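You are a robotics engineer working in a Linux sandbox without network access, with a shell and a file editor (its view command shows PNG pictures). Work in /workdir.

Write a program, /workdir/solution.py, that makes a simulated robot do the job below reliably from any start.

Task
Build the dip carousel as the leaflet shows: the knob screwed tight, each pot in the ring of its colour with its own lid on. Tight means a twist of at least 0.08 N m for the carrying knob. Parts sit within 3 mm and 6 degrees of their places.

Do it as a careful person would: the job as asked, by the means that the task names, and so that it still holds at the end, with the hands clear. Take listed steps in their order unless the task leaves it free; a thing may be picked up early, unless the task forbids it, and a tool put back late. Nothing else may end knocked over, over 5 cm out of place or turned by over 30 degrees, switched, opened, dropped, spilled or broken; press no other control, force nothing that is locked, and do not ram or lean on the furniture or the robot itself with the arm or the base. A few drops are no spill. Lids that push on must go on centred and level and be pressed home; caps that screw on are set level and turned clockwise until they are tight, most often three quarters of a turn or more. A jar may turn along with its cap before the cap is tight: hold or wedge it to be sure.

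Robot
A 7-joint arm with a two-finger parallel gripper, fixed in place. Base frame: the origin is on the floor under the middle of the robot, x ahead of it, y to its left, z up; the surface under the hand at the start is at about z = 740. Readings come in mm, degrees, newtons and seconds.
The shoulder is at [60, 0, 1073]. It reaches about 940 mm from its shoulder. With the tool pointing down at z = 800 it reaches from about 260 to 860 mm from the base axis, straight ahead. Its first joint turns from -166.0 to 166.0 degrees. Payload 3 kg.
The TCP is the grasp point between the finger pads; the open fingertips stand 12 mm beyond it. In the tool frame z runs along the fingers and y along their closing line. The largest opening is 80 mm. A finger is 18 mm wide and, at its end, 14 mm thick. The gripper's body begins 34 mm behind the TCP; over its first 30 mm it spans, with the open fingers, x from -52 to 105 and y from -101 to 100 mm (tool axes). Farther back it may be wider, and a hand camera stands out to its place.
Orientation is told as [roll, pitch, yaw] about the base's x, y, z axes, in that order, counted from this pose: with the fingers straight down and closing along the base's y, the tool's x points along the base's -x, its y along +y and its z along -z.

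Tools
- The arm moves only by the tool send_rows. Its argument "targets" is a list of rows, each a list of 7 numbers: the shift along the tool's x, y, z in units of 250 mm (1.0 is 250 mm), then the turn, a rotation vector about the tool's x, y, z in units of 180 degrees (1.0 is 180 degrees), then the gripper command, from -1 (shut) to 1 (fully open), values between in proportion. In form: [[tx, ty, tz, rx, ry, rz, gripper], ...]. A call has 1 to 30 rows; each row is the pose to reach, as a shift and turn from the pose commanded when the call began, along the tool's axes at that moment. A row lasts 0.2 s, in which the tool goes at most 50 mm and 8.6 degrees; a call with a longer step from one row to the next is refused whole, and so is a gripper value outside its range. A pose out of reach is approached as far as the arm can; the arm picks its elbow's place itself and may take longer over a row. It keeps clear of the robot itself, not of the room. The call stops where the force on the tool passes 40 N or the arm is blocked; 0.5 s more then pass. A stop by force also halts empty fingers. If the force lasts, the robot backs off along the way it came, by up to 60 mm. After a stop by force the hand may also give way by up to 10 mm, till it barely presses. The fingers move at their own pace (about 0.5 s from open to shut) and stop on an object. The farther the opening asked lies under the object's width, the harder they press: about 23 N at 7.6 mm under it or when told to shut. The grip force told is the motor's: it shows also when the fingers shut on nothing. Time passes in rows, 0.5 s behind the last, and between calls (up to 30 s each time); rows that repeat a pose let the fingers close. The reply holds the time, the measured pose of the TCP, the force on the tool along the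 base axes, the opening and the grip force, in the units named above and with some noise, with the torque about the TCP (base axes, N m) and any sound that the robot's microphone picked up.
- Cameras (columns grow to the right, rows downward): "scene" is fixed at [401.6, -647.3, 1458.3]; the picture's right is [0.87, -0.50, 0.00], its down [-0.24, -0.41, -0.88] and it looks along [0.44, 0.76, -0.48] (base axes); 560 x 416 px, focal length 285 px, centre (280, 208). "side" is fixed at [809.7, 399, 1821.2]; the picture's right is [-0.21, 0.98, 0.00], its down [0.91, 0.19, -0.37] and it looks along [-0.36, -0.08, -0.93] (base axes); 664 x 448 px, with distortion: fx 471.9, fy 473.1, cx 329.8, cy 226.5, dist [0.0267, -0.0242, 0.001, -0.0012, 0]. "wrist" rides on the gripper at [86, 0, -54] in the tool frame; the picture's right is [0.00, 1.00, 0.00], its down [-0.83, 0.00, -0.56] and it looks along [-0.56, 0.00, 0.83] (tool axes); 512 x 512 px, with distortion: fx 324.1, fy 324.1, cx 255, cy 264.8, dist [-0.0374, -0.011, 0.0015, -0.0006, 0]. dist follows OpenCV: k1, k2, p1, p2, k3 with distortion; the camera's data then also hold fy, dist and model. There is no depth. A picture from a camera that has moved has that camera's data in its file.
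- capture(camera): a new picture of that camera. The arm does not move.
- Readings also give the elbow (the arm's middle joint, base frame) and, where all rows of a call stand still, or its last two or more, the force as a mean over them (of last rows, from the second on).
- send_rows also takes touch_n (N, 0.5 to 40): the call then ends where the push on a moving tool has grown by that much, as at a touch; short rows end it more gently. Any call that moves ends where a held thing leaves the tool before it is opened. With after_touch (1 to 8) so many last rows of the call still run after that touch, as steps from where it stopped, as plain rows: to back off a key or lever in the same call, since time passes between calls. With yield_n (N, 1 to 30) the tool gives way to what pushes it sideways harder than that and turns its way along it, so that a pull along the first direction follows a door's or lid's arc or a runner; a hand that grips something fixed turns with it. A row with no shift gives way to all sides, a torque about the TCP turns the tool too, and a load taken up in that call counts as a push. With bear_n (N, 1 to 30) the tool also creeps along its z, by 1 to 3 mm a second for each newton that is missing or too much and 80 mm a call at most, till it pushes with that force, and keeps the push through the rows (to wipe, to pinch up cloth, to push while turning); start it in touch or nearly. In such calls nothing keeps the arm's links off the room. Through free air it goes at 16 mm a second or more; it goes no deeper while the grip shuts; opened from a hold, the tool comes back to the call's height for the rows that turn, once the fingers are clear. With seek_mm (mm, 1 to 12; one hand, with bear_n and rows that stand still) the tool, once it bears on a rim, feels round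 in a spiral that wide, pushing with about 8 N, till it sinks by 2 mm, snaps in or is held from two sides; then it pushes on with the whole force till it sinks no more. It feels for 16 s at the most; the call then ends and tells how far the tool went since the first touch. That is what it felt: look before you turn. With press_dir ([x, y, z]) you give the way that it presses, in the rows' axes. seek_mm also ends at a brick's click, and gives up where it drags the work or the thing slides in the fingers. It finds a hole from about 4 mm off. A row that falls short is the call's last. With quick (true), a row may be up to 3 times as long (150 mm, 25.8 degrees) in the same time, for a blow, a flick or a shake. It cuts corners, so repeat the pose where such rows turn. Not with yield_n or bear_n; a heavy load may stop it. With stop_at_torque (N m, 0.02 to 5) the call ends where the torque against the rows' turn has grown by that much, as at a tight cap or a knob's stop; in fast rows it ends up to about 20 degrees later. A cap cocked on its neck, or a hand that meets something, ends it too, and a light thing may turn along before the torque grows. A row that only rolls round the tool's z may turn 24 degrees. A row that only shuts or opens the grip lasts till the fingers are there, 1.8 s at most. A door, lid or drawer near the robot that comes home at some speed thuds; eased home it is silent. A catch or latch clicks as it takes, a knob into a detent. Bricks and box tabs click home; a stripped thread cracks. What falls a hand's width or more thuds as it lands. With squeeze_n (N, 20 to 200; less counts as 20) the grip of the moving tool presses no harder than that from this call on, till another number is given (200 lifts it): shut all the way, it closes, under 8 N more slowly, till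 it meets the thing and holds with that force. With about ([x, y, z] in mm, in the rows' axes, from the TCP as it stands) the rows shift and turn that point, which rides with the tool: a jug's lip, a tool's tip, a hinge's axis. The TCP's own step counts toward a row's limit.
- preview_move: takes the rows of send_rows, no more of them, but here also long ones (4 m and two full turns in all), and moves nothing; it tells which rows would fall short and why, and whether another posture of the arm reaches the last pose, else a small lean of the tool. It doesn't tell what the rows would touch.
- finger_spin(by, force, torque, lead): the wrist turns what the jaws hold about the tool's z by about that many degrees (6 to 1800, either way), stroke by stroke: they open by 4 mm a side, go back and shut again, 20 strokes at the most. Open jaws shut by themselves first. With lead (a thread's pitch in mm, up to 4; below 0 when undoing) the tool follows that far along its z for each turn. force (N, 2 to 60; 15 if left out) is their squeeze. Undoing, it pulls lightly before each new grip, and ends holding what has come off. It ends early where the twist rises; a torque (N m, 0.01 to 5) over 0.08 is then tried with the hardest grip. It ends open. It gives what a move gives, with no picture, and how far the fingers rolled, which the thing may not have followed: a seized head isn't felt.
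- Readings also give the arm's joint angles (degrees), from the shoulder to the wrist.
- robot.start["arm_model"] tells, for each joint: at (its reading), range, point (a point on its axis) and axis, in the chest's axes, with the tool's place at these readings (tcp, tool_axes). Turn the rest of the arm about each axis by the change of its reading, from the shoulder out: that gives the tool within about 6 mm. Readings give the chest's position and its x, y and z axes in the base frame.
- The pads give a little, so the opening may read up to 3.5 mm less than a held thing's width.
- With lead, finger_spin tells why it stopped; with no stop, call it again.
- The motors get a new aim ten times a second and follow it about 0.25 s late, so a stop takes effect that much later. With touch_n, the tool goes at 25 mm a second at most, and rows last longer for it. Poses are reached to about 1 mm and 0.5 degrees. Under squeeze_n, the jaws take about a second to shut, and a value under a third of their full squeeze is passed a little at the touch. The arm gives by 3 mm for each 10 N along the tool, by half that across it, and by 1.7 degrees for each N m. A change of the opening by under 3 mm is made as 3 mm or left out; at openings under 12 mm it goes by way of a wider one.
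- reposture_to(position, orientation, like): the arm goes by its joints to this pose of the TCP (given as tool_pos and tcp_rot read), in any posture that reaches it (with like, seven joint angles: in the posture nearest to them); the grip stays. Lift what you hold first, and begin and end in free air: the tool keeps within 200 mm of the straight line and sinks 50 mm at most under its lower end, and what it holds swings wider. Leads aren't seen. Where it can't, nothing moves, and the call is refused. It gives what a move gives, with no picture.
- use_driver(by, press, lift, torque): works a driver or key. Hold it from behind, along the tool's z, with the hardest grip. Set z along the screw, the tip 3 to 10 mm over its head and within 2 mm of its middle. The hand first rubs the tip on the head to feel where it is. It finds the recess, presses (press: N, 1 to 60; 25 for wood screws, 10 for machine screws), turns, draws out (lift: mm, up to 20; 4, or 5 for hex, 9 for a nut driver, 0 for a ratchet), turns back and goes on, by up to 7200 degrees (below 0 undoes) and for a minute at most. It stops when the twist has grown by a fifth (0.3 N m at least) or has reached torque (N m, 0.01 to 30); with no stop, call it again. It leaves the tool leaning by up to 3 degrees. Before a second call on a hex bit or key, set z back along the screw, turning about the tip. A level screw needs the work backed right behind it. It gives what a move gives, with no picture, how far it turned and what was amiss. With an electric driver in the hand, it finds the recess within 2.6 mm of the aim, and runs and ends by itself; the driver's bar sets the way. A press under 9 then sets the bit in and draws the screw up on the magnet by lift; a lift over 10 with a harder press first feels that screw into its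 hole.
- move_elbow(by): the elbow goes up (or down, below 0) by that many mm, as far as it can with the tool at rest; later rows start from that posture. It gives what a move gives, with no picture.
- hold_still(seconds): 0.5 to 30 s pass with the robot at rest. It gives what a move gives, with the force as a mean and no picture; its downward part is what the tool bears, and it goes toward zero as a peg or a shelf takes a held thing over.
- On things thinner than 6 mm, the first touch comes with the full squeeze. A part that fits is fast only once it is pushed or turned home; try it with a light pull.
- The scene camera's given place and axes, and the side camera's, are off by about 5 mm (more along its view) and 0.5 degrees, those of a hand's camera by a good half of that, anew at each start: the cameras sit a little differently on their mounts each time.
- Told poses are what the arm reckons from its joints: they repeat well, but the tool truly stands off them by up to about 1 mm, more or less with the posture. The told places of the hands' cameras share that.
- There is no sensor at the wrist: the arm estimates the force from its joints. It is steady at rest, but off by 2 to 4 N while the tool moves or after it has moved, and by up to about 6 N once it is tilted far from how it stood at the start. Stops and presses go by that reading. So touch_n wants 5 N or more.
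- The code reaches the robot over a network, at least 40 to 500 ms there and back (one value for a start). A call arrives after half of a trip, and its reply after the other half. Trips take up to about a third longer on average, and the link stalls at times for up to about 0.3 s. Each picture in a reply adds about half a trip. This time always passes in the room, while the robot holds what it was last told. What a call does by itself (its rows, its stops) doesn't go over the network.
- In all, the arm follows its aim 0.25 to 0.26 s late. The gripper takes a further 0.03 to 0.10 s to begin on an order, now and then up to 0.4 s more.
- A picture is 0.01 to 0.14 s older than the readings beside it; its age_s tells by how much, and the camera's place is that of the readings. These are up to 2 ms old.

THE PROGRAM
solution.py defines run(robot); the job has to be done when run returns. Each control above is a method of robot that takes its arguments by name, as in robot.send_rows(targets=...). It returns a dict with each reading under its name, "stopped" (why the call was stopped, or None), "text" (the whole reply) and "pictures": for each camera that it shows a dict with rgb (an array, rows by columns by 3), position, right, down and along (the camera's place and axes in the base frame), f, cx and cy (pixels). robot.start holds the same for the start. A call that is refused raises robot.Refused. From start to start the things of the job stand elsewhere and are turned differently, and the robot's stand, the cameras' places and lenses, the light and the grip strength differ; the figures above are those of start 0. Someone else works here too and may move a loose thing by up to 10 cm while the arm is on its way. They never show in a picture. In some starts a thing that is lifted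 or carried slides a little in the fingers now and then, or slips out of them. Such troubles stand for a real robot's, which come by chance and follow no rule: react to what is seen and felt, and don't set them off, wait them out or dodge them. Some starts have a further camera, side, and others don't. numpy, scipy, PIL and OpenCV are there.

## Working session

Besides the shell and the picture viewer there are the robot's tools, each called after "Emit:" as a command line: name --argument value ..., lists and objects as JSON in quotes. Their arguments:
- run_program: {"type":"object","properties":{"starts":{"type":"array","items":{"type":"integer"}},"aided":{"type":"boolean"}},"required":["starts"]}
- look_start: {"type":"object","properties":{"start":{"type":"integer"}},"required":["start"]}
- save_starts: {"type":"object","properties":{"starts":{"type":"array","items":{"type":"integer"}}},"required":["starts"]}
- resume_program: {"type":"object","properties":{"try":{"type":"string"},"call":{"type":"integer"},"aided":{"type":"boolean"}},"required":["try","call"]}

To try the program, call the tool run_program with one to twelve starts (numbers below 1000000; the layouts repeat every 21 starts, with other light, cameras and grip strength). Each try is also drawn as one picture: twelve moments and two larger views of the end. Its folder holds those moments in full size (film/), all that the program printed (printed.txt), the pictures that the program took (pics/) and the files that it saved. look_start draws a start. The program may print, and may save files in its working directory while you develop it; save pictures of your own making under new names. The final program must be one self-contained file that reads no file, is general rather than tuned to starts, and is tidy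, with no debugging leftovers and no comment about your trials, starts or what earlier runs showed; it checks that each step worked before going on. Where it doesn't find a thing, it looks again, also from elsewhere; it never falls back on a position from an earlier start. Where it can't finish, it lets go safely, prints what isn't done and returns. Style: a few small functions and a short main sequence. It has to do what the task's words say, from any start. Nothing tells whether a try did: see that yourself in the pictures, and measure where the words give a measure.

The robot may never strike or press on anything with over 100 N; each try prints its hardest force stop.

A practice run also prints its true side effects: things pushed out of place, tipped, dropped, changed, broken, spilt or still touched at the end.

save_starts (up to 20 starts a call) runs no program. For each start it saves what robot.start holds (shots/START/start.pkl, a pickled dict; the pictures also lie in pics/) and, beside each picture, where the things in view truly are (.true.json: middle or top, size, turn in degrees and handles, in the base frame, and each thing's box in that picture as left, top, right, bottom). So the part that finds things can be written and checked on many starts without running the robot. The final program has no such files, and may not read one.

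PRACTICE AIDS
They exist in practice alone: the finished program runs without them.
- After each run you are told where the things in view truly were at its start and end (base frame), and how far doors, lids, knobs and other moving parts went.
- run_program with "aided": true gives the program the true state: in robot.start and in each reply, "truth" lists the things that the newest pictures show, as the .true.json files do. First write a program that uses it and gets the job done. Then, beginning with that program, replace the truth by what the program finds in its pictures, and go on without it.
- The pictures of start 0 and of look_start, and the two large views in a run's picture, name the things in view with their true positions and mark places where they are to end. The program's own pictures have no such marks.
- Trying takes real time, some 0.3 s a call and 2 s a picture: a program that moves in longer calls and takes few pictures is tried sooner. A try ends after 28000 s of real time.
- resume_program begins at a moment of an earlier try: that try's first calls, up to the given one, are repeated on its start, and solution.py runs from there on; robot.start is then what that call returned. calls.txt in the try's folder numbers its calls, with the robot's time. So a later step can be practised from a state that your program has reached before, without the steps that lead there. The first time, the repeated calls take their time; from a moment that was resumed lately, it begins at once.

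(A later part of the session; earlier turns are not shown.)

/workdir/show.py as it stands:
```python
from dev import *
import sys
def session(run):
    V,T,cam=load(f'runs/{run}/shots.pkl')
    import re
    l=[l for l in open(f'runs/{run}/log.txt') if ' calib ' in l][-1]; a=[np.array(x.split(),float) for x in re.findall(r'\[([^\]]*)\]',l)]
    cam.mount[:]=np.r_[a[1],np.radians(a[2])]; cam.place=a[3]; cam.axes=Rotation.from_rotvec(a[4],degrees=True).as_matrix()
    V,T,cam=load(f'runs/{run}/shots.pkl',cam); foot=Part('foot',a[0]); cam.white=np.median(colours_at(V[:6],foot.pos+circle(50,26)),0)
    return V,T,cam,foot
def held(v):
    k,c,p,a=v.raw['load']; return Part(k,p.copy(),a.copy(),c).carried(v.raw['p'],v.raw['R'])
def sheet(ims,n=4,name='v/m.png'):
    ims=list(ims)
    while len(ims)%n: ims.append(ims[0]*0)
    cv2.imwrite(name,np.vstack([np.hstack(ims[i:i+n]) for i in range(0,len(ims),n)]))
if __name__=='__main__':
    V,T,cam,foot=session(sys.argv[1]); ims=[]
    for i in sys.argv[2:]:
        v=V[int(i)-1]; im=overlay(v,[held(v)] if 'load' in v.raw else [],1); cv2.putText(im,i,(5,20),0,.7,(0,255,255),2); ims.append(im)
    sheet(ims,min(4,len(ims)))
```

View /workdir/runs/032_start250/film.png

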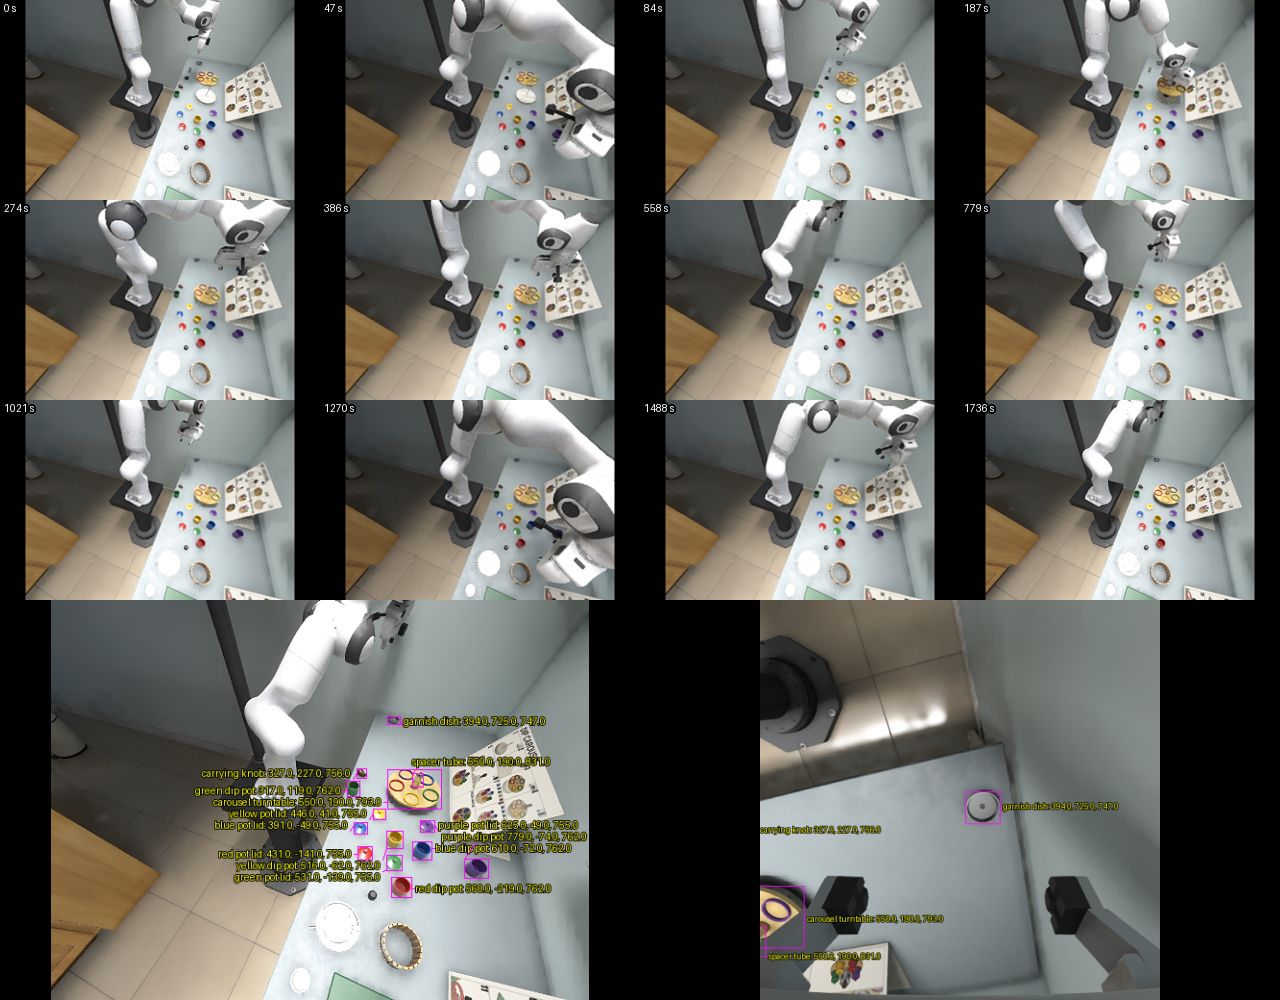

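```bash
cd /workdir && cat exp/devtail.py && cat build.sh && grep -l "Clutter" t*.py
```

```text
# ---- dev only
import pickle, traceback, time as _time
NAMES={'marble carousel foot':'foot','bearing ring':'bearing','carousel turntable':'turntable','spacer tube':'spacer','garnish dish':'dish','carrying knob':'knob'}
for _c in COLOURS: NAMES[_c+' dip pot']=_c+' pot'; NAMES[_c+' pot lid']=_c+' lid'
_S={'T':{}, 'shots':[], 'n':0, 't':0}
def _fmt(a):
    if isinstance(a,(float,np.floating)): return f'{a:.2f}'
    if isinstance(a,np.ndarray) and a.ndim==0: return f'{float(a):.2f}'
    if isinstance(a,(list,tuple,np.ndarray)): return '['+' '.join(_fmt(x) for x in a)+']'
    return str(a)[:400]
def dbg(*a):
    with open('log.txt','a') as f: print(f"#{_S['n']} p{len(_S['shots'])} t{_S['t']:.0f}",' '.join(_fmt(x) for x in a),file=f)
_print=print
def print(*a,**k):
    _print(*a,**k)
    if 'file' not in k: dbg('PRINT',*a)
def truth_of(n):
    t=_S['T'].get(n); return '' if t is None else f"T{[int(x) for x in t['centre']]} y{t['yaw']:.0f} t{t['tilt']}"
def truth_gap(p):
    t=_S['T'].get(p.name); return '' if t is None else p.centre-t['centre']
def dbg_load(job,still,moved):
    o=job.load; a=job.arm; l=moved.seen_from(a.pos,a.axes); t=_S['T'].get(o.name)
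    dbg('   load',o.name,'still',still.support,'moved',moved.support,l.centre-o.centre,np.degrees(np.arctan2(l.axis[0],-l.axis[2])-np.arctan2(o.axis[0],-o.axis[2])),*(['TRUE',(np.array(t['centre'])-a.pos)@a.axes-o.centre,t['tilt']] if t else []))
    _S['shots'][-1].update(load=(o.kind,o.colour,o.pos.copy(),o.frame.copy()))
def dbg_scene(job,name):
    import sys
    if not isinstance(sys.exc_info()[1],Setback): dbg('PRINT EXC',traceback.format_exc()[-400:])
    dbg('   state',job.arm.pos,job.arm.width,job.arm.reply['joint angles'],truth_of(name))
class _Rec:
    def __init__(s,r): s.r=r; s.start=r.start; s.Refused=r.Refused; s.last=r.start; s.keep(r.start); s.fix()
    def fix(s):
        if 'wrist' not in (s.start.get('pictures') or {}): s.start=dict(s.start,pictures=s.r.capture(camera='wrist')['pictures'])
    def keep(s,rep):
        for t in rep.get('truth') or []: _S['T'][NAMES.get(t['name'],t['name'])]=t
        if 'tool_pos' in rep: s.last=rep; _S['t']=rep['time']
    def __getattr__(s,n):
        f=getattr(s.r,n)
        def g(**k):
            rep=f(**k); _S['n']+=1; s.keep(rep)
            if n=='capture':
                d=dict(rep['pictures'][k['camera']]); d['rgb']=cv2.imencode('.png',d['rgb'])[1]
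                d.update(p=np.array(s.last['tool_pos']),R=turn('xyz',s.last['tcp_rot'])@TOOL_DOWN,width=s.last['width'],truth=rep.get('truth'),n=_S['n']); _S['shots'].append(d)
            elif rep.get('stopped') and 'as much as was asked' not in rep['stopped']: dbg('STOP',n,rep['stopped'],rep.get('tool_pos'),rep.get('width'))
            for l in rep['text'].split('\n'):
                if 'sound' in l or 'heard' in l: dbg('SOUND',l)
            return rep
        return g
_run=run
def run(robot):
    try: _run(_Rec(robot))
    except Exception: print(traceback.format_exc()[-700:])
    pickle.dump(_S['shots'],open('shots.pkl','wb'))
    dbg('cpu',_time.process_time())
def dbg_found(job,name,found):
    for p in sorted(found,key=lambda p:-p.evidence)[:4]: dbg('   found',name,p.centre,'lean',p.lean,'sup',p.support,'ev',p.evidence,stranger(job,p),truth_of(name))
#!/bin/bash
# ./build.sh dev | final
cd /workdir
if [ "$1" = final ]; then cat src/*.py | grep -v '#dbg$' > solution.py; else cat src/*.py exp/devtail.py > solution.py; fi
python -c "import ast;ast.parse(open('/workdir/solution.py').read())" && wc -l solution.py
t13.py
t24.py
t39.py
t42.py
t44.py
t50.py
t53.py
t7.py
t8.py
t9.py
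```

```bash
cd /workdir && cat src/30_parts.py src/40_vision.py
```

```text
# ---------------------------------------------------------------- the parts


@dataclass(frozen=True)
class Shape:
    """A solid of revolution. Heights count from its underside, along its axis."""
    profile: tuple        # corners (radius, height) of its cross-section
    rims: tuple           # the corners that show as edges in a picture
    drums: tuple          # cylinders (radius, from, to) that enclose it
    stances: dict         # the leans in which it can rest, and for each the height at which the jaws take it
    steady: float = 8.0   # the largest lean from which it settles upright
    rounded: tuple = ()   # the rims that show from afar only where they bound the part's picture

    @property
    def radius(self):
        return max(r for r, _ in self.profile)

    @property
    def height(self):
        return max(z for _, z in self.profile)


SHAPES = {
    "foot": Shape(((0, 0), (80, 0), (80, 23), (77, 26), (4, 26), (4, 131), (2.8, 132), (0, 132)),
                  (1, 2, 3, 4, 5), ((80, 0, 26), (4, 26, 132)), {}),
    "bearing": Shape(((5, 0), (21.9, 0), (21.9, 14), (5, 14)),
                     (0, 1, 2, 3), ((22, 0, 14),), {0: 14, 90: 7}, 45),
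    "turntable": Shape(((5, 0), (103.7, 0), (103.7, 9), (14.9, 9), (14.9, 26), (5, 26)),
                       (1, 2, 3, 4, 5), ((104, 0, 9), (15, 9, 26)), {0: 23}),
    "ring": Shape(((26.5, 0), (30.3, 0), (30.3, 8), (26.5, 8)),
                  (0, 1, 2, 3), ((30.5, 0, 8),), {0: 14}),
    "spacer": Shape(((5, 0), (12.9, 0), (12.9, 50), (5, 50)),
                    (0, 1, 2, 3), ((13, 0, 50),), {0: 42, 90: 38}),
    "dish": Shape(((5, 0), (29.9, 0), (32.9, 14), (29.8, 14), (27, 4.6), (5, 4.6)),
                  (0, 1, 2, 3, 4, 5), ((33, 0, 14),), {0: 14, 180: 7}, 98),
    "knob": Shape(((4.8, 0), (10.8, 0), (10.8, 13.2), (16, 20.9), (16, 34.1), (11.1, 39.1), (0, 39.1), (0, 16),
                   (4.8, 16)), (0, 1, 2, 3, 4, 5), ((11, 0, 13), (16, 13, 39)), {0: 29, 90: 29, 180: 25},
                  rounded=(2, 3, 4, 5)),
    "pot": Shape(((0, 0), (24, 0), (24, 44), (21.6, 44), (21.6, 3), (0, 3)),
                 (1, 2, 3), ((24, 0, 44),), {0: 40, 90: 32, 180: 8}, 15),
    "lid": Shape(((0, 0), (20, 0), (20, 6), (25, 6), (25, 9.2), (7, 14.7), (7, 26.8), (5, 29.4), (0, 29.4)),
                 (1, 3, 4, 5, 7), ((25, 0, 13.5), (7, 13.5, 29.4)), {0: 28, 136: 7.5}, 65),
}
COLOURS = ("red", "yellow", "green", "blue", "purple")
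HUES = {"red": 0, "brown": 19, "yellow": 50, "green": 135, "blue": 219, "purple": 264}
FINISHES = {"turntable": ("yellow",), "knob": ("brown",), "pot": COLOURS, "lid": COLOURS}   # the others are grey
RING_CIRCLE = 70.0
STACK = ("bearing", "turntable", "spacer", "dish", "knob")
ORDER = (*STACK, *(f"{colour} {kind}" for kind in ("pot", "lid") for colour in COLOURS))
SEAT_HEIGHTS = {"bearing": 26, "turntable": 40, "spacer": 66, "dish": 116, "knob": 129, "pot": 49.5, "lid": 87.5}
STANCES = [(kind, 0) for kind in SEAT_HEIGHTS] + [("knob", 90)]   # how the parts lie ready for use
ROD_TOP = TABLE + 132
MOUTHS = {"pot": TABLE + 57, "lid": TABLE + 93}   # where these enter their seats; all others enter at the rod's top
TIGHT_KNOB, PITCH = TABLE + 122, 1.25


@dataclass
class Part:
    kind: str
    pos: np.ndarray                                          # the middle of its underside
    frame: np.ndarray = field(default_factory=np.eye(3).copy)
    colour: str = ""
    rings: tuple = ()                                        # a turntable's rings, in its own frame
    support: float = 0.0                                     # the share of its outline that the pictures show
    evidence: float = 0.0                                    # how much more of it they show than chance would

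    @property
    def name(self):
        return f"{self.colour} {self.kind}".strip()

    @property
    def shape(self):
        return SHAPES[self.kind]

    @property
    def merit(self):
        return self.support * self.evidence

    @property
    def axis(self):
        return self.frame[:, 2]

    @property
    def centre(self):
        return self.pos + self.axis * self.shape.height / 2

    @property
    def lean(self):
        return np.degrees(np.arccos(np.clip(self.axis[2], -1, 1)))

    @property
    def stance(self):
        return min(self.shape.stances, key=lambda lean: abs(lean - self.lean))

    @property
    def bottom(self):
        level = np.linalg.norm(self.axis[:2])
        return self.pos[2] + min(z * self.axis[2] - r * level for r, z in self.shape.profile)

    def carried(self, pos, axes):
        """The part in the base frame, where it is given in a frame at pos with these axes."""
        return replace(self, pos=pos + axes @ self.pos, frame=axes @ self.frame)

    def seen_from(self, pos, axes):
        """The part in a frame at pos with these axes."""
        return replace(self, pos=(self.pos - pos) @ axes, frame=axes.T @ self.frame)

    def turned(self, rotation, centre):
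        """The part, turned by a rotation vector and with its middle at centre."""
        frame = Rotation.from_rotvec(rotation).as_matrix() @ self.frame
        return replace(self, pos=centre - frame[:, 2] * self.shape.height / 2, frame=frame)

    def resting(self, spot, level):
        """The part, turned as it is, over that spot on a level surface."""
        return replace(self, pos=self.pos + at_height(spot - self.centre, level - self.bottom))

    def settled(self):
        """The part in the stance that it takes when it is let go; None where that is left to chance."""
        lean = 0 if self.lean <= self.shape.steady else self.stance
        if abs(self.lean - lean) > (10 if lean else self.shape.steady):
            return None
        return replace(self, frame=turn("yz", [lean, bearing_of(self.axis)]), rings=()).resting(self.centre, TABLE)

    def overlaps(self, other):
        apart = np.abs(self.centre - other.centre)
        return (np.linalg.norm(apart[:2]) < 0.8 * (self.shape.radius + other.shape.radius)
                and self.columns()[0, 3] < other.columns()[0, 4] - 2)

    def columns(self):
        """Upright cylinders (x, y, radius, bottom, top) that enclose the part."""
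        level, rise = np.linalg.norm(self.axis[:2]), abs(self.axis[2])
        rows = []
        for radius, low, high in self.shape.drums:
            half = (high - low) / 2
            x, y, z = self.pos + self.axis * (low + half)
            wide = min(np.hypot(radius, half), radius + half * level)
            tall = half * rise + radius * level
            rows.append((x, y, wide, z - tall, z + tall))
        if self.kind == "turntable":
            rows.append((*self.pos[:2], RING_CIRCLE + 30.5, self.pos[2], self.pos[2] + 17))
        return np.array(rows)


def part_named(name):
    colour, _, kind = name.rpartition(" ")
    return Part(kind, np.zeros(3), colour=colour)


def columns_of(parts):
    return np.concatenate([part.columns() for part in parts] + [np.zeros((0, 5))])


def in_solid(profile, radius, z):
    inside = np.zeros(radius.shape, bool)
    for (r0, z0), (r1, z1) in zip(profile, profile[1:] + profile[:1]):
        if z0 != z1:
            inside ^= ((z0 > z) != (z1 > z)) & (radius < r0 + (z - z0) * (r1 - r0) / (z1 - z0))
    return inside


def outline(part, eye):
    """Points and tangents of the part's rims and flanks, as far as they can be seen from the eye."""
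    profile, frame = part.shape.profile, part.frame
    eye = (eye - part.pos) @ frame
    points, tangents = [], []
    for i in part.shape.rims:
        radius, z = profile[i]
        angle = np.linspace(0, 2 * np.pi, int(np.clip(2.5 * radius, 14, 90)), endpoint=False)
        if i in part.shape.rounded and np.linalg.norm(eye) > 200:
            aside = eye[0] * np.cos(angle) + eye[1] * np.sin(angle) - radius
            below, above = ((h - z) * aside - (r - radius) * (eye[2] - z) for r, h in (profile[i - 1], profile[i + 1]))
            angle = angle[below * above > 0]
        points.append(np.stack([radius * np.cos(angle), radius * np.sin(angle), 0 * angle + z], 1))
        tangents.append(np.stack([-np.sin(angle), np.cos(angle), 0 * angle], 1))
    for (r0, z0), (r1, z1) in zip(profile, profile[1:]):
        if z1 - z0 < 4:
            continue
        cosine = (r0 + (r1 - r0) / (z1 - z0) * (eye[2] - z0)) / max(np.linalg.norm(eye[:2]), 1e-6)
        for side in (-1, 1) if abs(cosine) < 0.8 else ():
            out = heading(bearing_of(eye) + side * np.degrees(np.arccos(cosine)))
            count = int((z1 - z0) / 3)
            edge = out * (r1 - r0) + UP * (z1 - z0)
            points.append(out * r0 + UP * z0 + (np.arange(count)[:, None] + 0.5) / count * edge)
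            tangents.append(np.tile(unit(edge), (count, 1)))
    points, tangents = np.concatenate(points), np.concatenate(tangents)
    rays = points[:, None] + unit(eye - points)[:, None] * np.geomspace(0.8, 100, 24)[:, None]
    seen = ~in_solid(profile, np.hypot(rays[..., 0], rays[..., 1]) + 0.1, rays[..., 2]).any(1)
    pieces = [(points[seen], tangents[seen])] + [outline(ring, eye) for ring in part.rings]
    points, tangents = map(np.concatenate, zip(*pieces))
    return points @ frame.T + part.pos, tangents @ frame.T


def hidden(points, eye, columns):
    """Which points have one of the upright cylinders between them and the eye."""
    rise = np.maximum(eye[2] - points[:, 2:], 1e-6)
    first = np.clip((columns[:, 3] - points[:, 2:]) / rise, 0, 1)
    last = np.clip((columns[:, 4] - 1 - points[:, 2:]) / rise, 0, 1)
    way = (eye - points)[:, None, :2]
    gap = columns[:, :2] - points[:, None, :2]
    nearest = np.clip((gap * way).sum(2) / np.maximum((way * way).sum(2), 1e-6), first, last)
    return ((np.linalg.norm(gap - nearest[..., None] * way, axis=2) < columns[:, 2]) & (last > first)).any(1)


# ---------------------------------------------------------------- seeing

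NO_COLUMNS = np.zeros((0, 5))
CLEAR = 0.3     # the least support with which a part counts as seen
CHANCE = 0.22   # the support that a misplaced outline may gather
GREY = 0.23     # the strongest tint that the light gives to something grey
PALE = 0.14     # the weakest tint of something coloured


class Camera:
    """The wrist camera: its told place on the tool, and what is learnt about it from the foot."""

    def __init__(self, picture, arm):
        self.place = (np.array(picture["position"]) - arm.pos) @ arm.axes
        axes = np.stack([picture["right"], picture["down"], picture["along"]], 1)
        self.axes = Rotation.from_matrix(arm.axes.T @ axes).as_matrix()
        self.mount = np.zeros(6)   # shift and turn against its told place
        self.white = np.zeros(3)   # the marble's colour, as logarithms


def finger_boxes(opening):
    """The fingers as boxes (low corner, high corner) in the tool frame."""
    half = opening / 2
    right = [((-9.5, half, -9), (9.5, half + 14.5, 12)),
             ((-10.5, half + 8, -19), (10.5, half + 21, -9)),
             ((-11, half + 10, -35), (11, half + 27, -19))]
    return right + [((a[0], -b[1], a[2]), (b[0], -a[1], b[2])) for a, b in right]


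def box_points(low, high, spacing=np.inf):
    """A lattice of points on the faces of a box, corners included."""
    ticks = [np.linspace(a, b, int((b - a) / spacing) + 2) for a, b in zip(low, high)]
    points = np.stack(np.meshgrid(*ticks), -1).reshape(-1, 3)
    return points[(np.isclose(points, low) | np.isclose(points, high)).any(1)]


class View:
    """One wrist picture without distortion."""

    def __init__(self, picture, arm, camera):
        self.camera = camera
        self.told_eye, self.told_axes = arm.pos + arm.axes @ camera.place, arm.axes @ camera.axes
        self.lens = np.array([[picture["f"], 0, picture["cx"]],
                              [0, picture.get("fy", picture["f"]), picture["cy"]], [0, 0, 1]])
        rgb = np.asarray(picture["rgb"], np.float32)
        size = rgb.shape[1::-1]
        maps = cv2.initUndistortRectifyMap(self.lens, np.array(picture.get("dist", [0.0] * 5), float), None,
                                           self.lens, size, cv2.CV_32FC1)
        straight = cv2.remap(rgb, *maps, cv2.INTER_CUBIC, borderMode=cv2.BORDER_REPLICATE)
        self.rgb = cv2.GaussianBlur(np.clip(straight, 0, 255), (0, 0), 0.7)
        self.grain = float(np.median(np.linalg.norm(self.rgb[:, 2:] - self.rgb[:, :-2], axis=2)))
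        self.valid = np.zeros(rgb.shape[:2], np.uint8)
        self.valid[3:-3, 3:-3] = 1
        margin = 1.0 if camera.mount.any() else 4.0
        for low, high in finger_boxes(arm.width):
            corners = box_points(np.subtract(low, margin), np.add(high, margin))
            self.paint(self.valid, corners @ arm.axes.T + arm.pos, 0)

    @property
    def eye(self):
        return self.told_eye + self.told_axes @ self.camera.mount[:3]

    @property
    def axes(self):
        return self.told_axes @ cv2.Rodrigues(self.camera.mount[3:])[0]

    def project(self, points):
        rays = (points - self.eye) @ self.axes @ self.lens.T
        return rays[..., :2] / np.maximum(rays[..., 2:], 1e-3)

    def paint(self, image, points, value):
        """Fills the convex hull of the points' pictures."""
        if ((points - self.eye) @ self.axes[:, 2]).min() > 5:
            cv2.fillConvexPoly(image, cv2.convexHull(np.round(self.project(points)).astype(np.int32)), value)

    def shows(self, pixels):
        column, row = np.clip(np.round(pixels), 0, np.array(self.valid.shape[::-1]) - 1).astype(int).T
        return self.valid[row, column] > 0

    def frames(self, part):
        """Whether some of the part may be in the picture."""
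        ray = (part.centre - self.eye) @ self.axes
        return ray[2] > 0 and np.abs(ray[:2]).max() < 0.8 * ray[2] + 1.3 * part.shape.radius

    def sample(self, pixels):
        pixels = pixels.astype(np.float32)
        return cv2.remap(self.rgb, pixels[..., 0], pixels[..., 1], cv2.INTER_LINEAR)

    def onto(self, image, grid, z):
        """The image as it lies on the level plane at height z."""
        plane = np.array([[grid.cell, 0, grid.corner[0]], [0, grid.cell, grid.corner[1]], [0, 0, z]], float)
        plane[:, 2] -= self.eye
        mapping = self.lens @ self.axes.T @ plane
        flat = cv2.warpPerspective(image, mapping, grid.size, flags=cv2.INTER_LINEAR | cv2.WARP_INVERSE_MAP)
        depth = mapping[2, 0] * np.arange(grid.size[0]) + mapping[2, 1] * np.arange(grid.size[1])[:, None]
        flat[depth + mapping[2, 2] < 1] = 0
        return flat

    def edges(self, part, reach, blockers):
        """For each point of the outline: its normal in the picture, the way to the edge there, and its clarity."""
        points, tangents = outline(part, self.eye)
        pixels = self.project(points)
        keep = self.shows(pixels) & ~hidden(points, self.eye, blockers)
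        if keep.sum() < 8:
            return None
        points, pixels = points[keep], pixels[keep]
        along = unit(self.project(points + 0.1 * tangents[keep]) - pixels)
        normals = along[:, ::-1] * [1, -1]
        steps = np.arange(-reach - 1.5, reach + 1.6, 0.5)
        across = pixels[:, None] + normals[:, None] * steps[:, None]
        ahead, behind = self.sample(across + along[:, None]), self.sample(across - along[:, None])
        values = (ahead + behind + self.sample(across)) / 3
        slope = np.linalg.norm(values[:, 4:] - values[:, :-4], axis=2)
        skew = np.linalg.norm(ahead - behind, axis=2)[:, 2:-2]
        floor = 1.5 * self.grain + 0.06 * values.mean((1, 2))[:, None]
        clarity = slope**2 / (slope**2 + 4 * skew**2 + floor**2)
        peaks = (slope[:, 1:-1] >= slope[:, 2:]) & (slope[:, 1:-1] > slope[:, :-2])
        merit = peaks * clarity[:, 1:-1] * np.exp(-(steps[3:-3] / reach)**2)
        rows, best = np.arange(len(points)), merit.argmax(1)
        left, middle, right = (slope[rows, best + i] for i in range(3))
        curvature = np.minimum(left - 2 * middle + right, -1e-6)
        offsets = steps[3:-3][best] + 0.25 * np.clip((left - right) / curvature, -1, 1)
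        return points, normals, offsets, clarity[rows, best + 1] * peaks[rows, best]


@dataclass
class Grid:
    """A raster over the table; columns run along x and rows along y."""
    corner: np.ndarray
    size: tuple
    cell: float

    @staticmethod
    def around(centre, half, cell):
        count = int(2 * half / cell) + 1
        return Grid(np.array(centre[:2]) - half, (count, count), cell)

    def point(self, column, row, z):
        return at_height(self.corner + self.cell * np.array([column, row]), z)


def fit(views, part, freedom, reaches=(5, 3, 2), blockers=NO_COLUMNS, frame=np.eye(3), calibrate=False):
    """The part moved so that its outline meets the pictures' edges.

    freedom: how far it is expected to be off, in shifts along and turns about the axes of `frame`.
    With calibrate, the camera's mount is corrected too.
    """
    views = [view for view in views if view.frames(part)]
    spread = np.array([*freedom[:3], *np.radians(freedom[3:]), *np.multiply([4, 4, 4, 0.01, 0.01, 0.01], calibrate)])
    moved = np.zeros(12)
    for reach in reaches:
        rows, offsets, weights = [], [], []
        for view in views:
            found = view.edges(part, reach, blockers)
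            if found is None:
                continue
            points, normals, offset, clarity = found
            local = (points - view.eye) @ view.axes
            slope = np.c_[normals, -(normals * local[:, :2]).sum(1) / local[:, 2]] * view.lens[0, 0] / local[:, 2:]
            pull = slope @ view.axes.T
            rows.append(np.c_[pull @ frame, np.cross(points - part.centre, pull) @ frame,
                              -slope, -np.cross(local, slope)])
            offsets.append(offset)
            weights.append(clarity**2)
        if not rows:
            break
        rows, offsets, weights = np.concatenate(rows) * spread, np.concatenate(offsets), np.concatenate(weights)
        step = np.zeros(12)
        for scale in (reach, reach / 2, reach / 4, reach / 4):
            weight = 0.3 * weights / (1 + ((offsets - rows @ step) / scale)**2)**2
            step = np.linalg.solve((rows.T * weight) @ rows + np.eye(12), rows.T @ (weight * offsets) - moved)
        moved += step
        step = step * spread
        part = part.turned(frame @ step[3:6], part.centre + frame @ step[:3])
        views[0].camera.mount += step[6:]
    return rated(views, part, blockers)


def rated(views, part, blockers=NO_COLUMNS):
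    """The part with the support and the evidence that the pictures' edges give it."""
    found = [edges for edges in (view.edges(part, 1.5, blockers) for view in views) if edges is not None]
    hits = np.concatenate([[]] + [clarity * np.exp(-(offsets / 1.5)**2) for _, _, offsets, clarity in found])
    return replace(part, support=hits.sum() / (len(hits) + 10), evidence=(hits - CHANCE).sum())


def colours_at(views, points, blockers=NO_COLUMNS):
    """The logarithms of the colours in which the views show the points."""
    colours = [np.zeros((0, 3))]
    for view in views:
        pixels = view.project(points)
        keep = view.shows(pixels) & ~hidden(points, view.eye, blockers)
        if keep.any():
            colours.append(np.log(view.sample(pixels[None, keep])[0] + 8))
    return np.concatenate(colours)


def chroma(colours):
    """Colours without their brightness: the direction is the hue, the length its strength."""
    return colours @ np.array([[1, 0], [-0.5, 0.866], [-0.5, -0.866]], np.float32)


def tint_of(views, part, blockers=NO_COLUMNS):
    profile = np.array(part.shape.profile, float)
    middles = [(r, z) for r, z in (profile + np.roll(profile, -1, 0)) / 2 if r > part.shape.radius / 2]
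    points = np.concatenate([circle(r, z)[::3] for r, z in middles]) @ part.frame.T + part.pos
    colours = colours_at(views, points, blockers)
    return np.median(chroma(colours - views[0].camera.white), 0) if len(colours) else np.zeros(2)


def painted(views, part, blockers=NO_COLUMNS):
    """The part under the name that its colour gives it; None where no such part has that colour."""
    if part.kind == "foot":
        return part
    finishes, tint = FINISHES.get(part.kind), tint_of(views, part, blockers)
    if finishes is None:
        return part if np.linalg.norm(tint) < GREY else None
    colour = min(HUES if part.kind == "knob" else COLOURS, key=lambda name: abs(wrap(HUES[name] - bearing_of(tint))))
    if np.linalg.norm(tint) < PALE or colour not in finishes:
        return None
    return replace(part, colour=colour if finishes is COLOURS else "")


def looks_like(views, part, name, blockers):
    return getattr(painted(views, part, blockers), "name", None) == name


def mouth_amiss(views, part, blockers):
    """Whether the part is a pot whose mouth, which is darker than its rim, is covered or shows at its other end."""
    votes = 0
    for view, (z, side) in product(views if part.kind == "pot" else (), ((part.shape.height, 1), (0, -1))):
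        rim, inside = (circle(radius, z) @ part.frame.T + part.pos for radius in (22.8, 17))
        seen = np.all([view.shows(view.project(ring)) & ~hidden(ring, view.eye, blockers) for ring in (rim, inside)], 0)
        facing = side * unit(view.eye - rim.mean(0)) @ part.axis
        if facing > 0.25 and seen.sum() > 20:
            shade = np.median(colours_at([view], rim[seen]) - colours_at([view], inside[seen]))
            votes += side * facing * seen.sum() * (np.clip(shade, 0, 0.6) - 0.2)
    return votes < 0


def edge_field(views, grid, z):
    """On the plane at height z: the doubled direction of the edges, weighted by how well the views agree."""
    total, count = np.zeros((*grid.size[::-1], 2), np.float32), np.full(grid.size[::-1], 0.3, np.float32)
    for view in views:
        valid = cv2.erode(view.onto(view.valid, grid, z), np.ones((3, 3), np.uint8))
        x, y, wide, tall = cv2.boundingRect(valid)
        if not wide:
            continue
        window = Grid(grid.corner + grid.cell * np.array([x, y]), (wide, tall), grid.cell)
        blur = 0.4 * grid.cell * view.lens[0, 0] / max(view.eye[2] - z, 60)
        flat = view.onto(np.log(cv2.GaussianBlur(view.rgb, (0, 0), blur) + 20), window, z)
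        dx, dy = (cv2.Sobel(flat, -1, *order, scale=0.25) for order in ((1, 0), (0, 1)))
        xx, yy, xy = (np.einsum("ijk,ijk->ij", a, b) for a, b in ((dx, dx), (dy, dy), (dx, dy)))
        crop = np.s_[y:y + tall, x:x + wide]
        total[crop] += np.stack([xx - yy, 2 * xy], -1) * (valid[crop] / (xx + yy + 0.01))[..., None]
        count[crop] += valid[crop]
    return total / count[..., None]


def contours(part):
    """The part's edges as seen from above, as closed polygons, each at about one height."""
    rims = [part.shape.profile[i] for i in part.shape.rims]
    if abs(part.axis[2]) > 0.5:
        low = min(z * part.axis[2] for _, z in rims)
        return [circle(r, z) @ part.frame.T + part.pos for r, z in rims if r > 10 or z * part.axis[2] > low]
    across = unit(np.cross(UP, part.axis))
    return [part.pos + np.array([z * part.axis + side * r * across for side in (1, -1) for r, z in rims[::side]])]


def resemblance(edges, polygon, cell):
    """For each cell of an edge field: how well the polygon, put there, lies along the edges."""
    half = int(np.abs(polygon[:, :2]).max() / cell) + 2
    kernel = np.zeros((2 * half + 1, 2 * half + 1, 2), np.float32)
    for start, end in zip(polygon, np.roll(polygon, -1, 0)):
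        side = np.linalg.norm(end - start)
        cells = np.round(np.linspace(start, end, int(side) + 1, endpoint=False) / cell + half).astype(int)
        np.add.at(kernel, (cells[:, 1], cells[:, 0]), -heading(2 * bearing_of(end - start))[:2] * side / len(cells))
    kernel /= np.linalg.norm(kernel, axis=2).sum()
    return sum(cv2.filter2D(np.ascontiguousarray(edges[..., i]), -1, kernel[..., i]) for i in (0, 1))


def matches(views, grid, model, fields):
    """Scores and copies of the model at the places where its contours meet the edges."""
    model, scores = replace(model, pos=model.pos - at_height(model.centre, 0)), []
    for polygon in contours(model):
        z = 2 * round(polygon[:, 2].mean() / 2)
        if z not in fields:
            fields[z] = edge_field(views, grid, z)
        scores.append(resemblance(fields[z], polygon, grid.cell))
    score = np.mean(scores, 0)
    rows, columns = np.nonzero((score == cv2.dilate(score, np.ones((7, 7), np.uint8))) & (score > 0.15))
    return [(score[row, column], replace(model, pos=model.pos + grid.point(column, row, 0)))
            for row, column in zip(rows, columns)]


def likeliest(scored, count):
    return [part for _, part in sorted(scored, key=lambda pair: -pair[0])[:count]]


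def clearest(parts):
    return max(parts, key=lambda part: part.support)


def refind(views, part, span, freedom, blockers=NO_COLUMNS):
    """The part, looked for within span of its last place."""
    grid = Grid.around(part.centre, span + part.shape.radius + 8, 1.5)
    near = [(score, guess) for score, guess in matches(views, grid, part, {})
            if np.linalg.norm(guess.centre - part.centre) < span]
    return clearest(fit(views, guess, freedom, (6, 4, 3, 2), blockers) for guess in [part] + likeliest(near, 3))


def proposals(views, grid, kind, lean, level, fields, count):
    """The likeliest places of a part of that kind, lying with that lean on that level."""
    models = [Part(kind, np.zeros(3), turn("yz", [lean, angle])).resting(np.zeros(3), level)
              for angle in (range(0, 360, 20) if lean % 180 else [0])]
    return likeliest([pair for model in models for pair in matches(views, grid, model, fields)], count)


def best_attested(parts):
    return sorted((part for part in parts if part.support > CLEAR), key=lambda part: -part.merit)


def stands_free(views, part, blockers):
    """Whether the bare table shows round the part."""
    colours = colours_at(views, circle(part.shape.radius + 14)[::4] + at_height(part.centre, TABLE), blockers)
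    return len(colours) > 0 and np.median(np.linalg.norm(chroma(colours - views[0].camera.white), axis=1)) < GREY


def candidates(views, grid, stances, blockers):
    """What may be parts on the table in the given stances (kind, lean), the best attested first."""
    fields = {}
    guesses = [painted(views, guess, blockers) for kind, lean in stances
               for guess in proposals(views, grid, kind, lean, TABLE, fields, 24)]
    return best_attested(fit(views, guess, (5, 5, 0, 0, 0, 15), blockers=blockers) for guess in guesses if guess)


def variants(part):
    """Other ways in which a roughly fitted part may really lie."""
    turns = [10 * heading(angle) for angle in range(0, 360, 45)]
    if 50 < part.lean < 160:
        turns = [angle * UP for angle in range(0, 360, 30)]
        part = part.turned(np.radians(part.stance - part.lean) * unit(np.cross(UP, part.axis)), part.centre)
    return [part.turned(np.radians(rotation), part.centre + shift * part.axis)
            for rotation, shift in product(turns, (-6, 0, 6))]


def tumbled(views, grid, name, blockers):
    """What may be the named part in any stance and on top of anything, the best attested first."""
    def fitted(guesses, count):
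        rough = [fit(views, guess, (5, 5, 6, 15, 15, 15), (7, 5, 4), blockers) for guess in guesses
                 if looks_like(views, guess, name, blockers)]
        return [fit(views, part, (3, 3, 3, 10, 10, 10), (4, 3, 3, 2, 2, 2), blockers)
                for part in sorted(rough, key=lambda part: -part.evidence)[:count]]

    model, fields, places = part_named(name), {}, []
    found = fitted([replace(guess, colour=model.colour) for level in TABLE + np.arange(0, 130, 12)
                    for lean in model.shape.stances
                    for guess in proposals(views, grid, model.kind, lean, level, fields, 8)], 20)
    for _ in range(5):
        fresh = [part for part in found if all(np.linalg.norm(part.centre - place) > 3 for place in places)]
        for part in sorted(fresh, key=lambda part: -part.evidence)[:1]:
            places.append(part.centre)
            found += fitted(variants(part), 4)
    flipped = [part.turned(np.pi * part.frame[:, 0], part.centre) for part in found
               if mouth_amiss(views, part, blockers)]
    return best_attested(part for part in found + fitted(flipped, 4) if not mouth_amiss(views, part, blockers))


def find_rings(views, turntable, blockers):
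    """The turntable's five rings by colour."""
    def rings(angle):
        places = [RING_CIRCLE * heading(angle + 72 * i) + 9 * UP for i in range(5)]
        return [Part("ring", place).carried(turntable.pos, turntable.frame) for place in places]

    angle = max(np.arange(0, 72, 1.2), key=lambda a: sum(rated(views, ring, blockers).support for ring in rings(a)))
    found = [fit(views, ring, (1.5, 1.5, 1.5, 0, 0, 0), (3, 2), blockers) for ring in rings(angle)]
    angles = [wrap(bearing_of((ring.pos - turntable.pos) @ turntable.frame) - 72 * i, angle)
              for i, ring in enumerate(found)]
    angle = np.average(angles, weights=[ring.support**2 + 1e-6 for ring in found])
    hues = np.array([bearing_of(tint_of(views, ring, blockers)) for ring in found])
    _, order = linear_sum_assignment(np.abs(wrap(np.array([HUES[c] for c in COLOURS])[:, None] - hues)))
    return {colour: replace(rings(angle)[i], support=found[i].support) for colour, i in zip(COLOURS, order)}
```

```bash
cd /workdir && cat t41.py t42.py; ls cache; cat dev.py | head -60; cat t53.py
```

```text
# cache first-survey sessions, small
from t39 import *
import os
os.makedirs('cache',exist_ok=True)
for run in sorted(os.listdir('runs')):
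    if run<'020' or not os.path.exists(f'runs/{run}/shots.pkl') or os.path.exists(f'cache/{run}.pkl'): continue
    import re
    L=open(f'runs/{run}/log.txt').read().split('\n')
    try: n=int(re.search(r' p(\d+) ',[l for l in L if ' survey ' in l][0])[1])
    except IndexError: continue
    S=pickle.load(open(f'runs/{run}/shots.pkl','rb'))[:n]
    os.makedirs(f'cache/{run}',exist_ok=True); pickle.dump(S,open(f'cache/{run}/shots.pkl','wb'))
    open(f'cache/{run}/log.txt','w').write('\n'.join([l for l in L if ' calib ' in l or ' survey ' in l][:3]))
    print(run,n,end='; ')
from show import *
import re,os
def scene(run):
    l=[l for l in open(f'cache/{run}/log.txt') if ' calib ' in l][-1]; a=[np.array(x.split(),float) for x in re.findall(r'\[([^\]]*)\]',l)]
    S=pickle.load(open(f'cache/{run}/shots.pkl','rb')); ns=lambda s:types.SimpleNamespace(pos=s['p'],axes=s['R'],width=s['width'])
    cam=Camera(S[0],ns(S[0])); cam.mount[:]=np.r_[a[1],np.radians(a[2])]
    if len(a)>4: cam.place=a[3]; cam.axes=Rotation.from_rotvec(a[4],degrees=True).as_matrix()
    V,T,cam=load(f'cache/{run}/shots.pkl',cam); V=V[-(23 if run>="026" else 22):]; foot=Part('foot',a[0]); cam.white=np.median(colours_at(V[:4],foot.pos+circle(50,26)),0)
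    P=[foot]+[tpart(k,t) for k,t in T.items() if k in ORDER]
    return V,T,cam,foot,P
def cmap(C,P,T,e,run,z=2):
    im=cv2.applyColorMap((C.heights*6).clip(0,255).astype(np.uint8),cv2.COLORMAP_JET); im[(C.heights==0)]=0; im[(C.heights==0)&e]=110
    im=cv2.resize(im,None,fx=z,fy=z,interpolation=cv2.INTER_NEAREST)
    px=lambda p:tuple(np.round(((np.array(p[:2])-C.grid.corner)/8+.5)*z).astype(int))
    for p in P: cv2.circle(im,px(p.centre),int(p.shape.radius*z/8),(255,255,255),1)
    for n,t in T.items():
        if n not in NAMES.values():
            b=cv2.boxPoints((tuple(t['centre'][:2]),tuple(t['size'][:2]),t['yaw'])); cv2.polylines(im,[np.array([px(q) for q in b])],True,(255,0,255))
    cv2.circle(im,px(SHOULDER),5,(255,255,255),-1); cv2.putText(im,run,(3,14),0,.5,(255,255,255),1)
    return im
RUNS=sorted({r.split('_')[1]:r for r in sorted(os.listdir('cache'))}.values())
if __name__=='__main__':
    ims=[]
    for run in [r for r in RUNS if r>=sys.argv[1]]:
        V,T,cam,foot,P=scene(run); C=Clutter(V,P,foot)
        tc=np.median(colours_at(V, np.r_[circle(110), circle(135)] + foot.pos), 0)
        e=np.any([v.onto(bare(v,tc),C.grid,740)>200 for v in V],0)
        ims.append(cmap(C,P,T,e,run))
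    sheet(ims,4)
020_start63
020_start64
020_start65
020_start66
020_start67
020_start68
020_start70
021_start64
021_start65
021_start66
021_start67
021_start69
021_start71
021_start72
021_start73
021_start74
021_start75
022_start65
022_start75
022_start76
022_start77
022_start78
022_start79
022_start80
022_start81
022_start82
022_start83
024_start79
024_start83
024_start84
025_start79
025_start83
025_start84
026_start100
026_start103
026_start84
026_start86
026_start89
026_start91
026_start94
026_start99
027_start85
027_start87
027_start92
029_start210
030_start216
030_start217
030_start218
030_start219
030_start220
030_start221
030_start222
030_start223
layouts.pkl
import pickle,glob,numpy as np,cv2,time,types
src=''.join(open(f).read() for f in sorted(glob.glob('/workdir/src/*.py')))
exec(src,globals())
def dbg(*a): pass
NAMES={'marble carousel foot':'foot','bearing ring':'bearing','carousel turntable':'turntable','spacer tube':'spacer','garnish dish':'dish','carrying knob':'knob'}
for c in COLOURS: NAMES[c+' dip pot']=c+' pot'; NAMES[c+' pot lid']=c+' lid'
def load(path,mount=None):
    S=pickle.load(open(path,'rb')); ns=lambda s:types.SimpleNamespace(pos=s['p'],axes=s['R'],width=s['width']); mount=Camera(S[0],ns(S[0])) if mount is None else mount
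    for s in S:
        if s['rgb'].ndim<3: s['rgb']=cv2.imdecode(s['rgb'],1)
    V=[View(s,types.SimpleNamespace(pos=s['p'],axes=s['R'],width=s['width']),mount) for s in S]
    T={}
    for v,s in zip(V,S):
        v.tag=s.get('tag'); v.raw=s
        for t in s.get('truth') or []: T[NAMES.get(t['name'],t['name'])]=t
    return V,T,mount
def tpart(n,t):
    return replace(part_named(n),frame=turn('yz',[t['tilt'],t['yaw']+180])).resting(np.array(t['centre']),TABLE)
def overlay(v,parts,z=1,blockers=NO_COLUMNS):
    im=cv2.resize((v.rgb[:,:,::-1]*(.6+.4*v.valid[...,None])).astype(np.uint8),None,fx=z,fy=z,interpolation=cv2.INTER_CUBIC)
    for p in parts:
        P=outline(p,v.eye)[0]; P=P[~hidden(P,v.eye,blockers)]
        for q in (v.project(P)+.5)*z-.5:
            if abs(q).max()<5000: cv2.circle(im,tuple(np.round(q*8).astype(int)),6,(255,0,255),-1,cv2.LINE_AA,3)
    return im

def prep(f):
    V,T,cam=load(f)
    foot=tpart('foot',T['foot'])
    foot=fit(V[10:],foot,(10,10,5,0,0,0),(12,8,6,4,3,2,2),calibrate=True)
    cam.white=np.median(colours_at(V,circle(50,26)+foot.pos),0)
    return V,T,cam,foot
import numpy as np, time, solution as S
from solution import *
class NoClutter:
    def clearance(s,p): return np.full(len(p),200.)
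def P(kind,x,y,colour=''): return Part(kind,np.array([x,y,740.]),colour=colour)
foot=P('foot',600,290)
class J:
    def __init__(s,cols): s.c=cols
    def room(s,n): return Room(NoClutter(),columns_of(s.c),[])
others=[foot,P('spacer',627,437),P('dish',437,562),P('lid',512,439,'blue'),P('turntable',638,666)]
b=P('bearing',526,764)
t=time.time(); g,h=near_side_grasp(J(others),b); print(g and (wrap(g.yaw-azimuth(g.pos)),g.tilt,g.pos),h.pos-b.pos,time.time()-t)
for kind in SEAT_HEIGHTS:
    out=[]
    for r in range(885,930,5):
        p=Part(kind,polar(r,60,740)); j=J([foot])
        c,g=best_grasp(j.room(0),p,lambda l:0)
        if g: out.append(f'{r}:ok{g.tilt}'); continue
        g,h=near_side_grasp(j,p)
        out.append(f'{r}:{np.linalg.norm(h.pos-p.pos):.0f}/{g.tilt}' if g else f'{r}:-')
    print(kind,*out)
```

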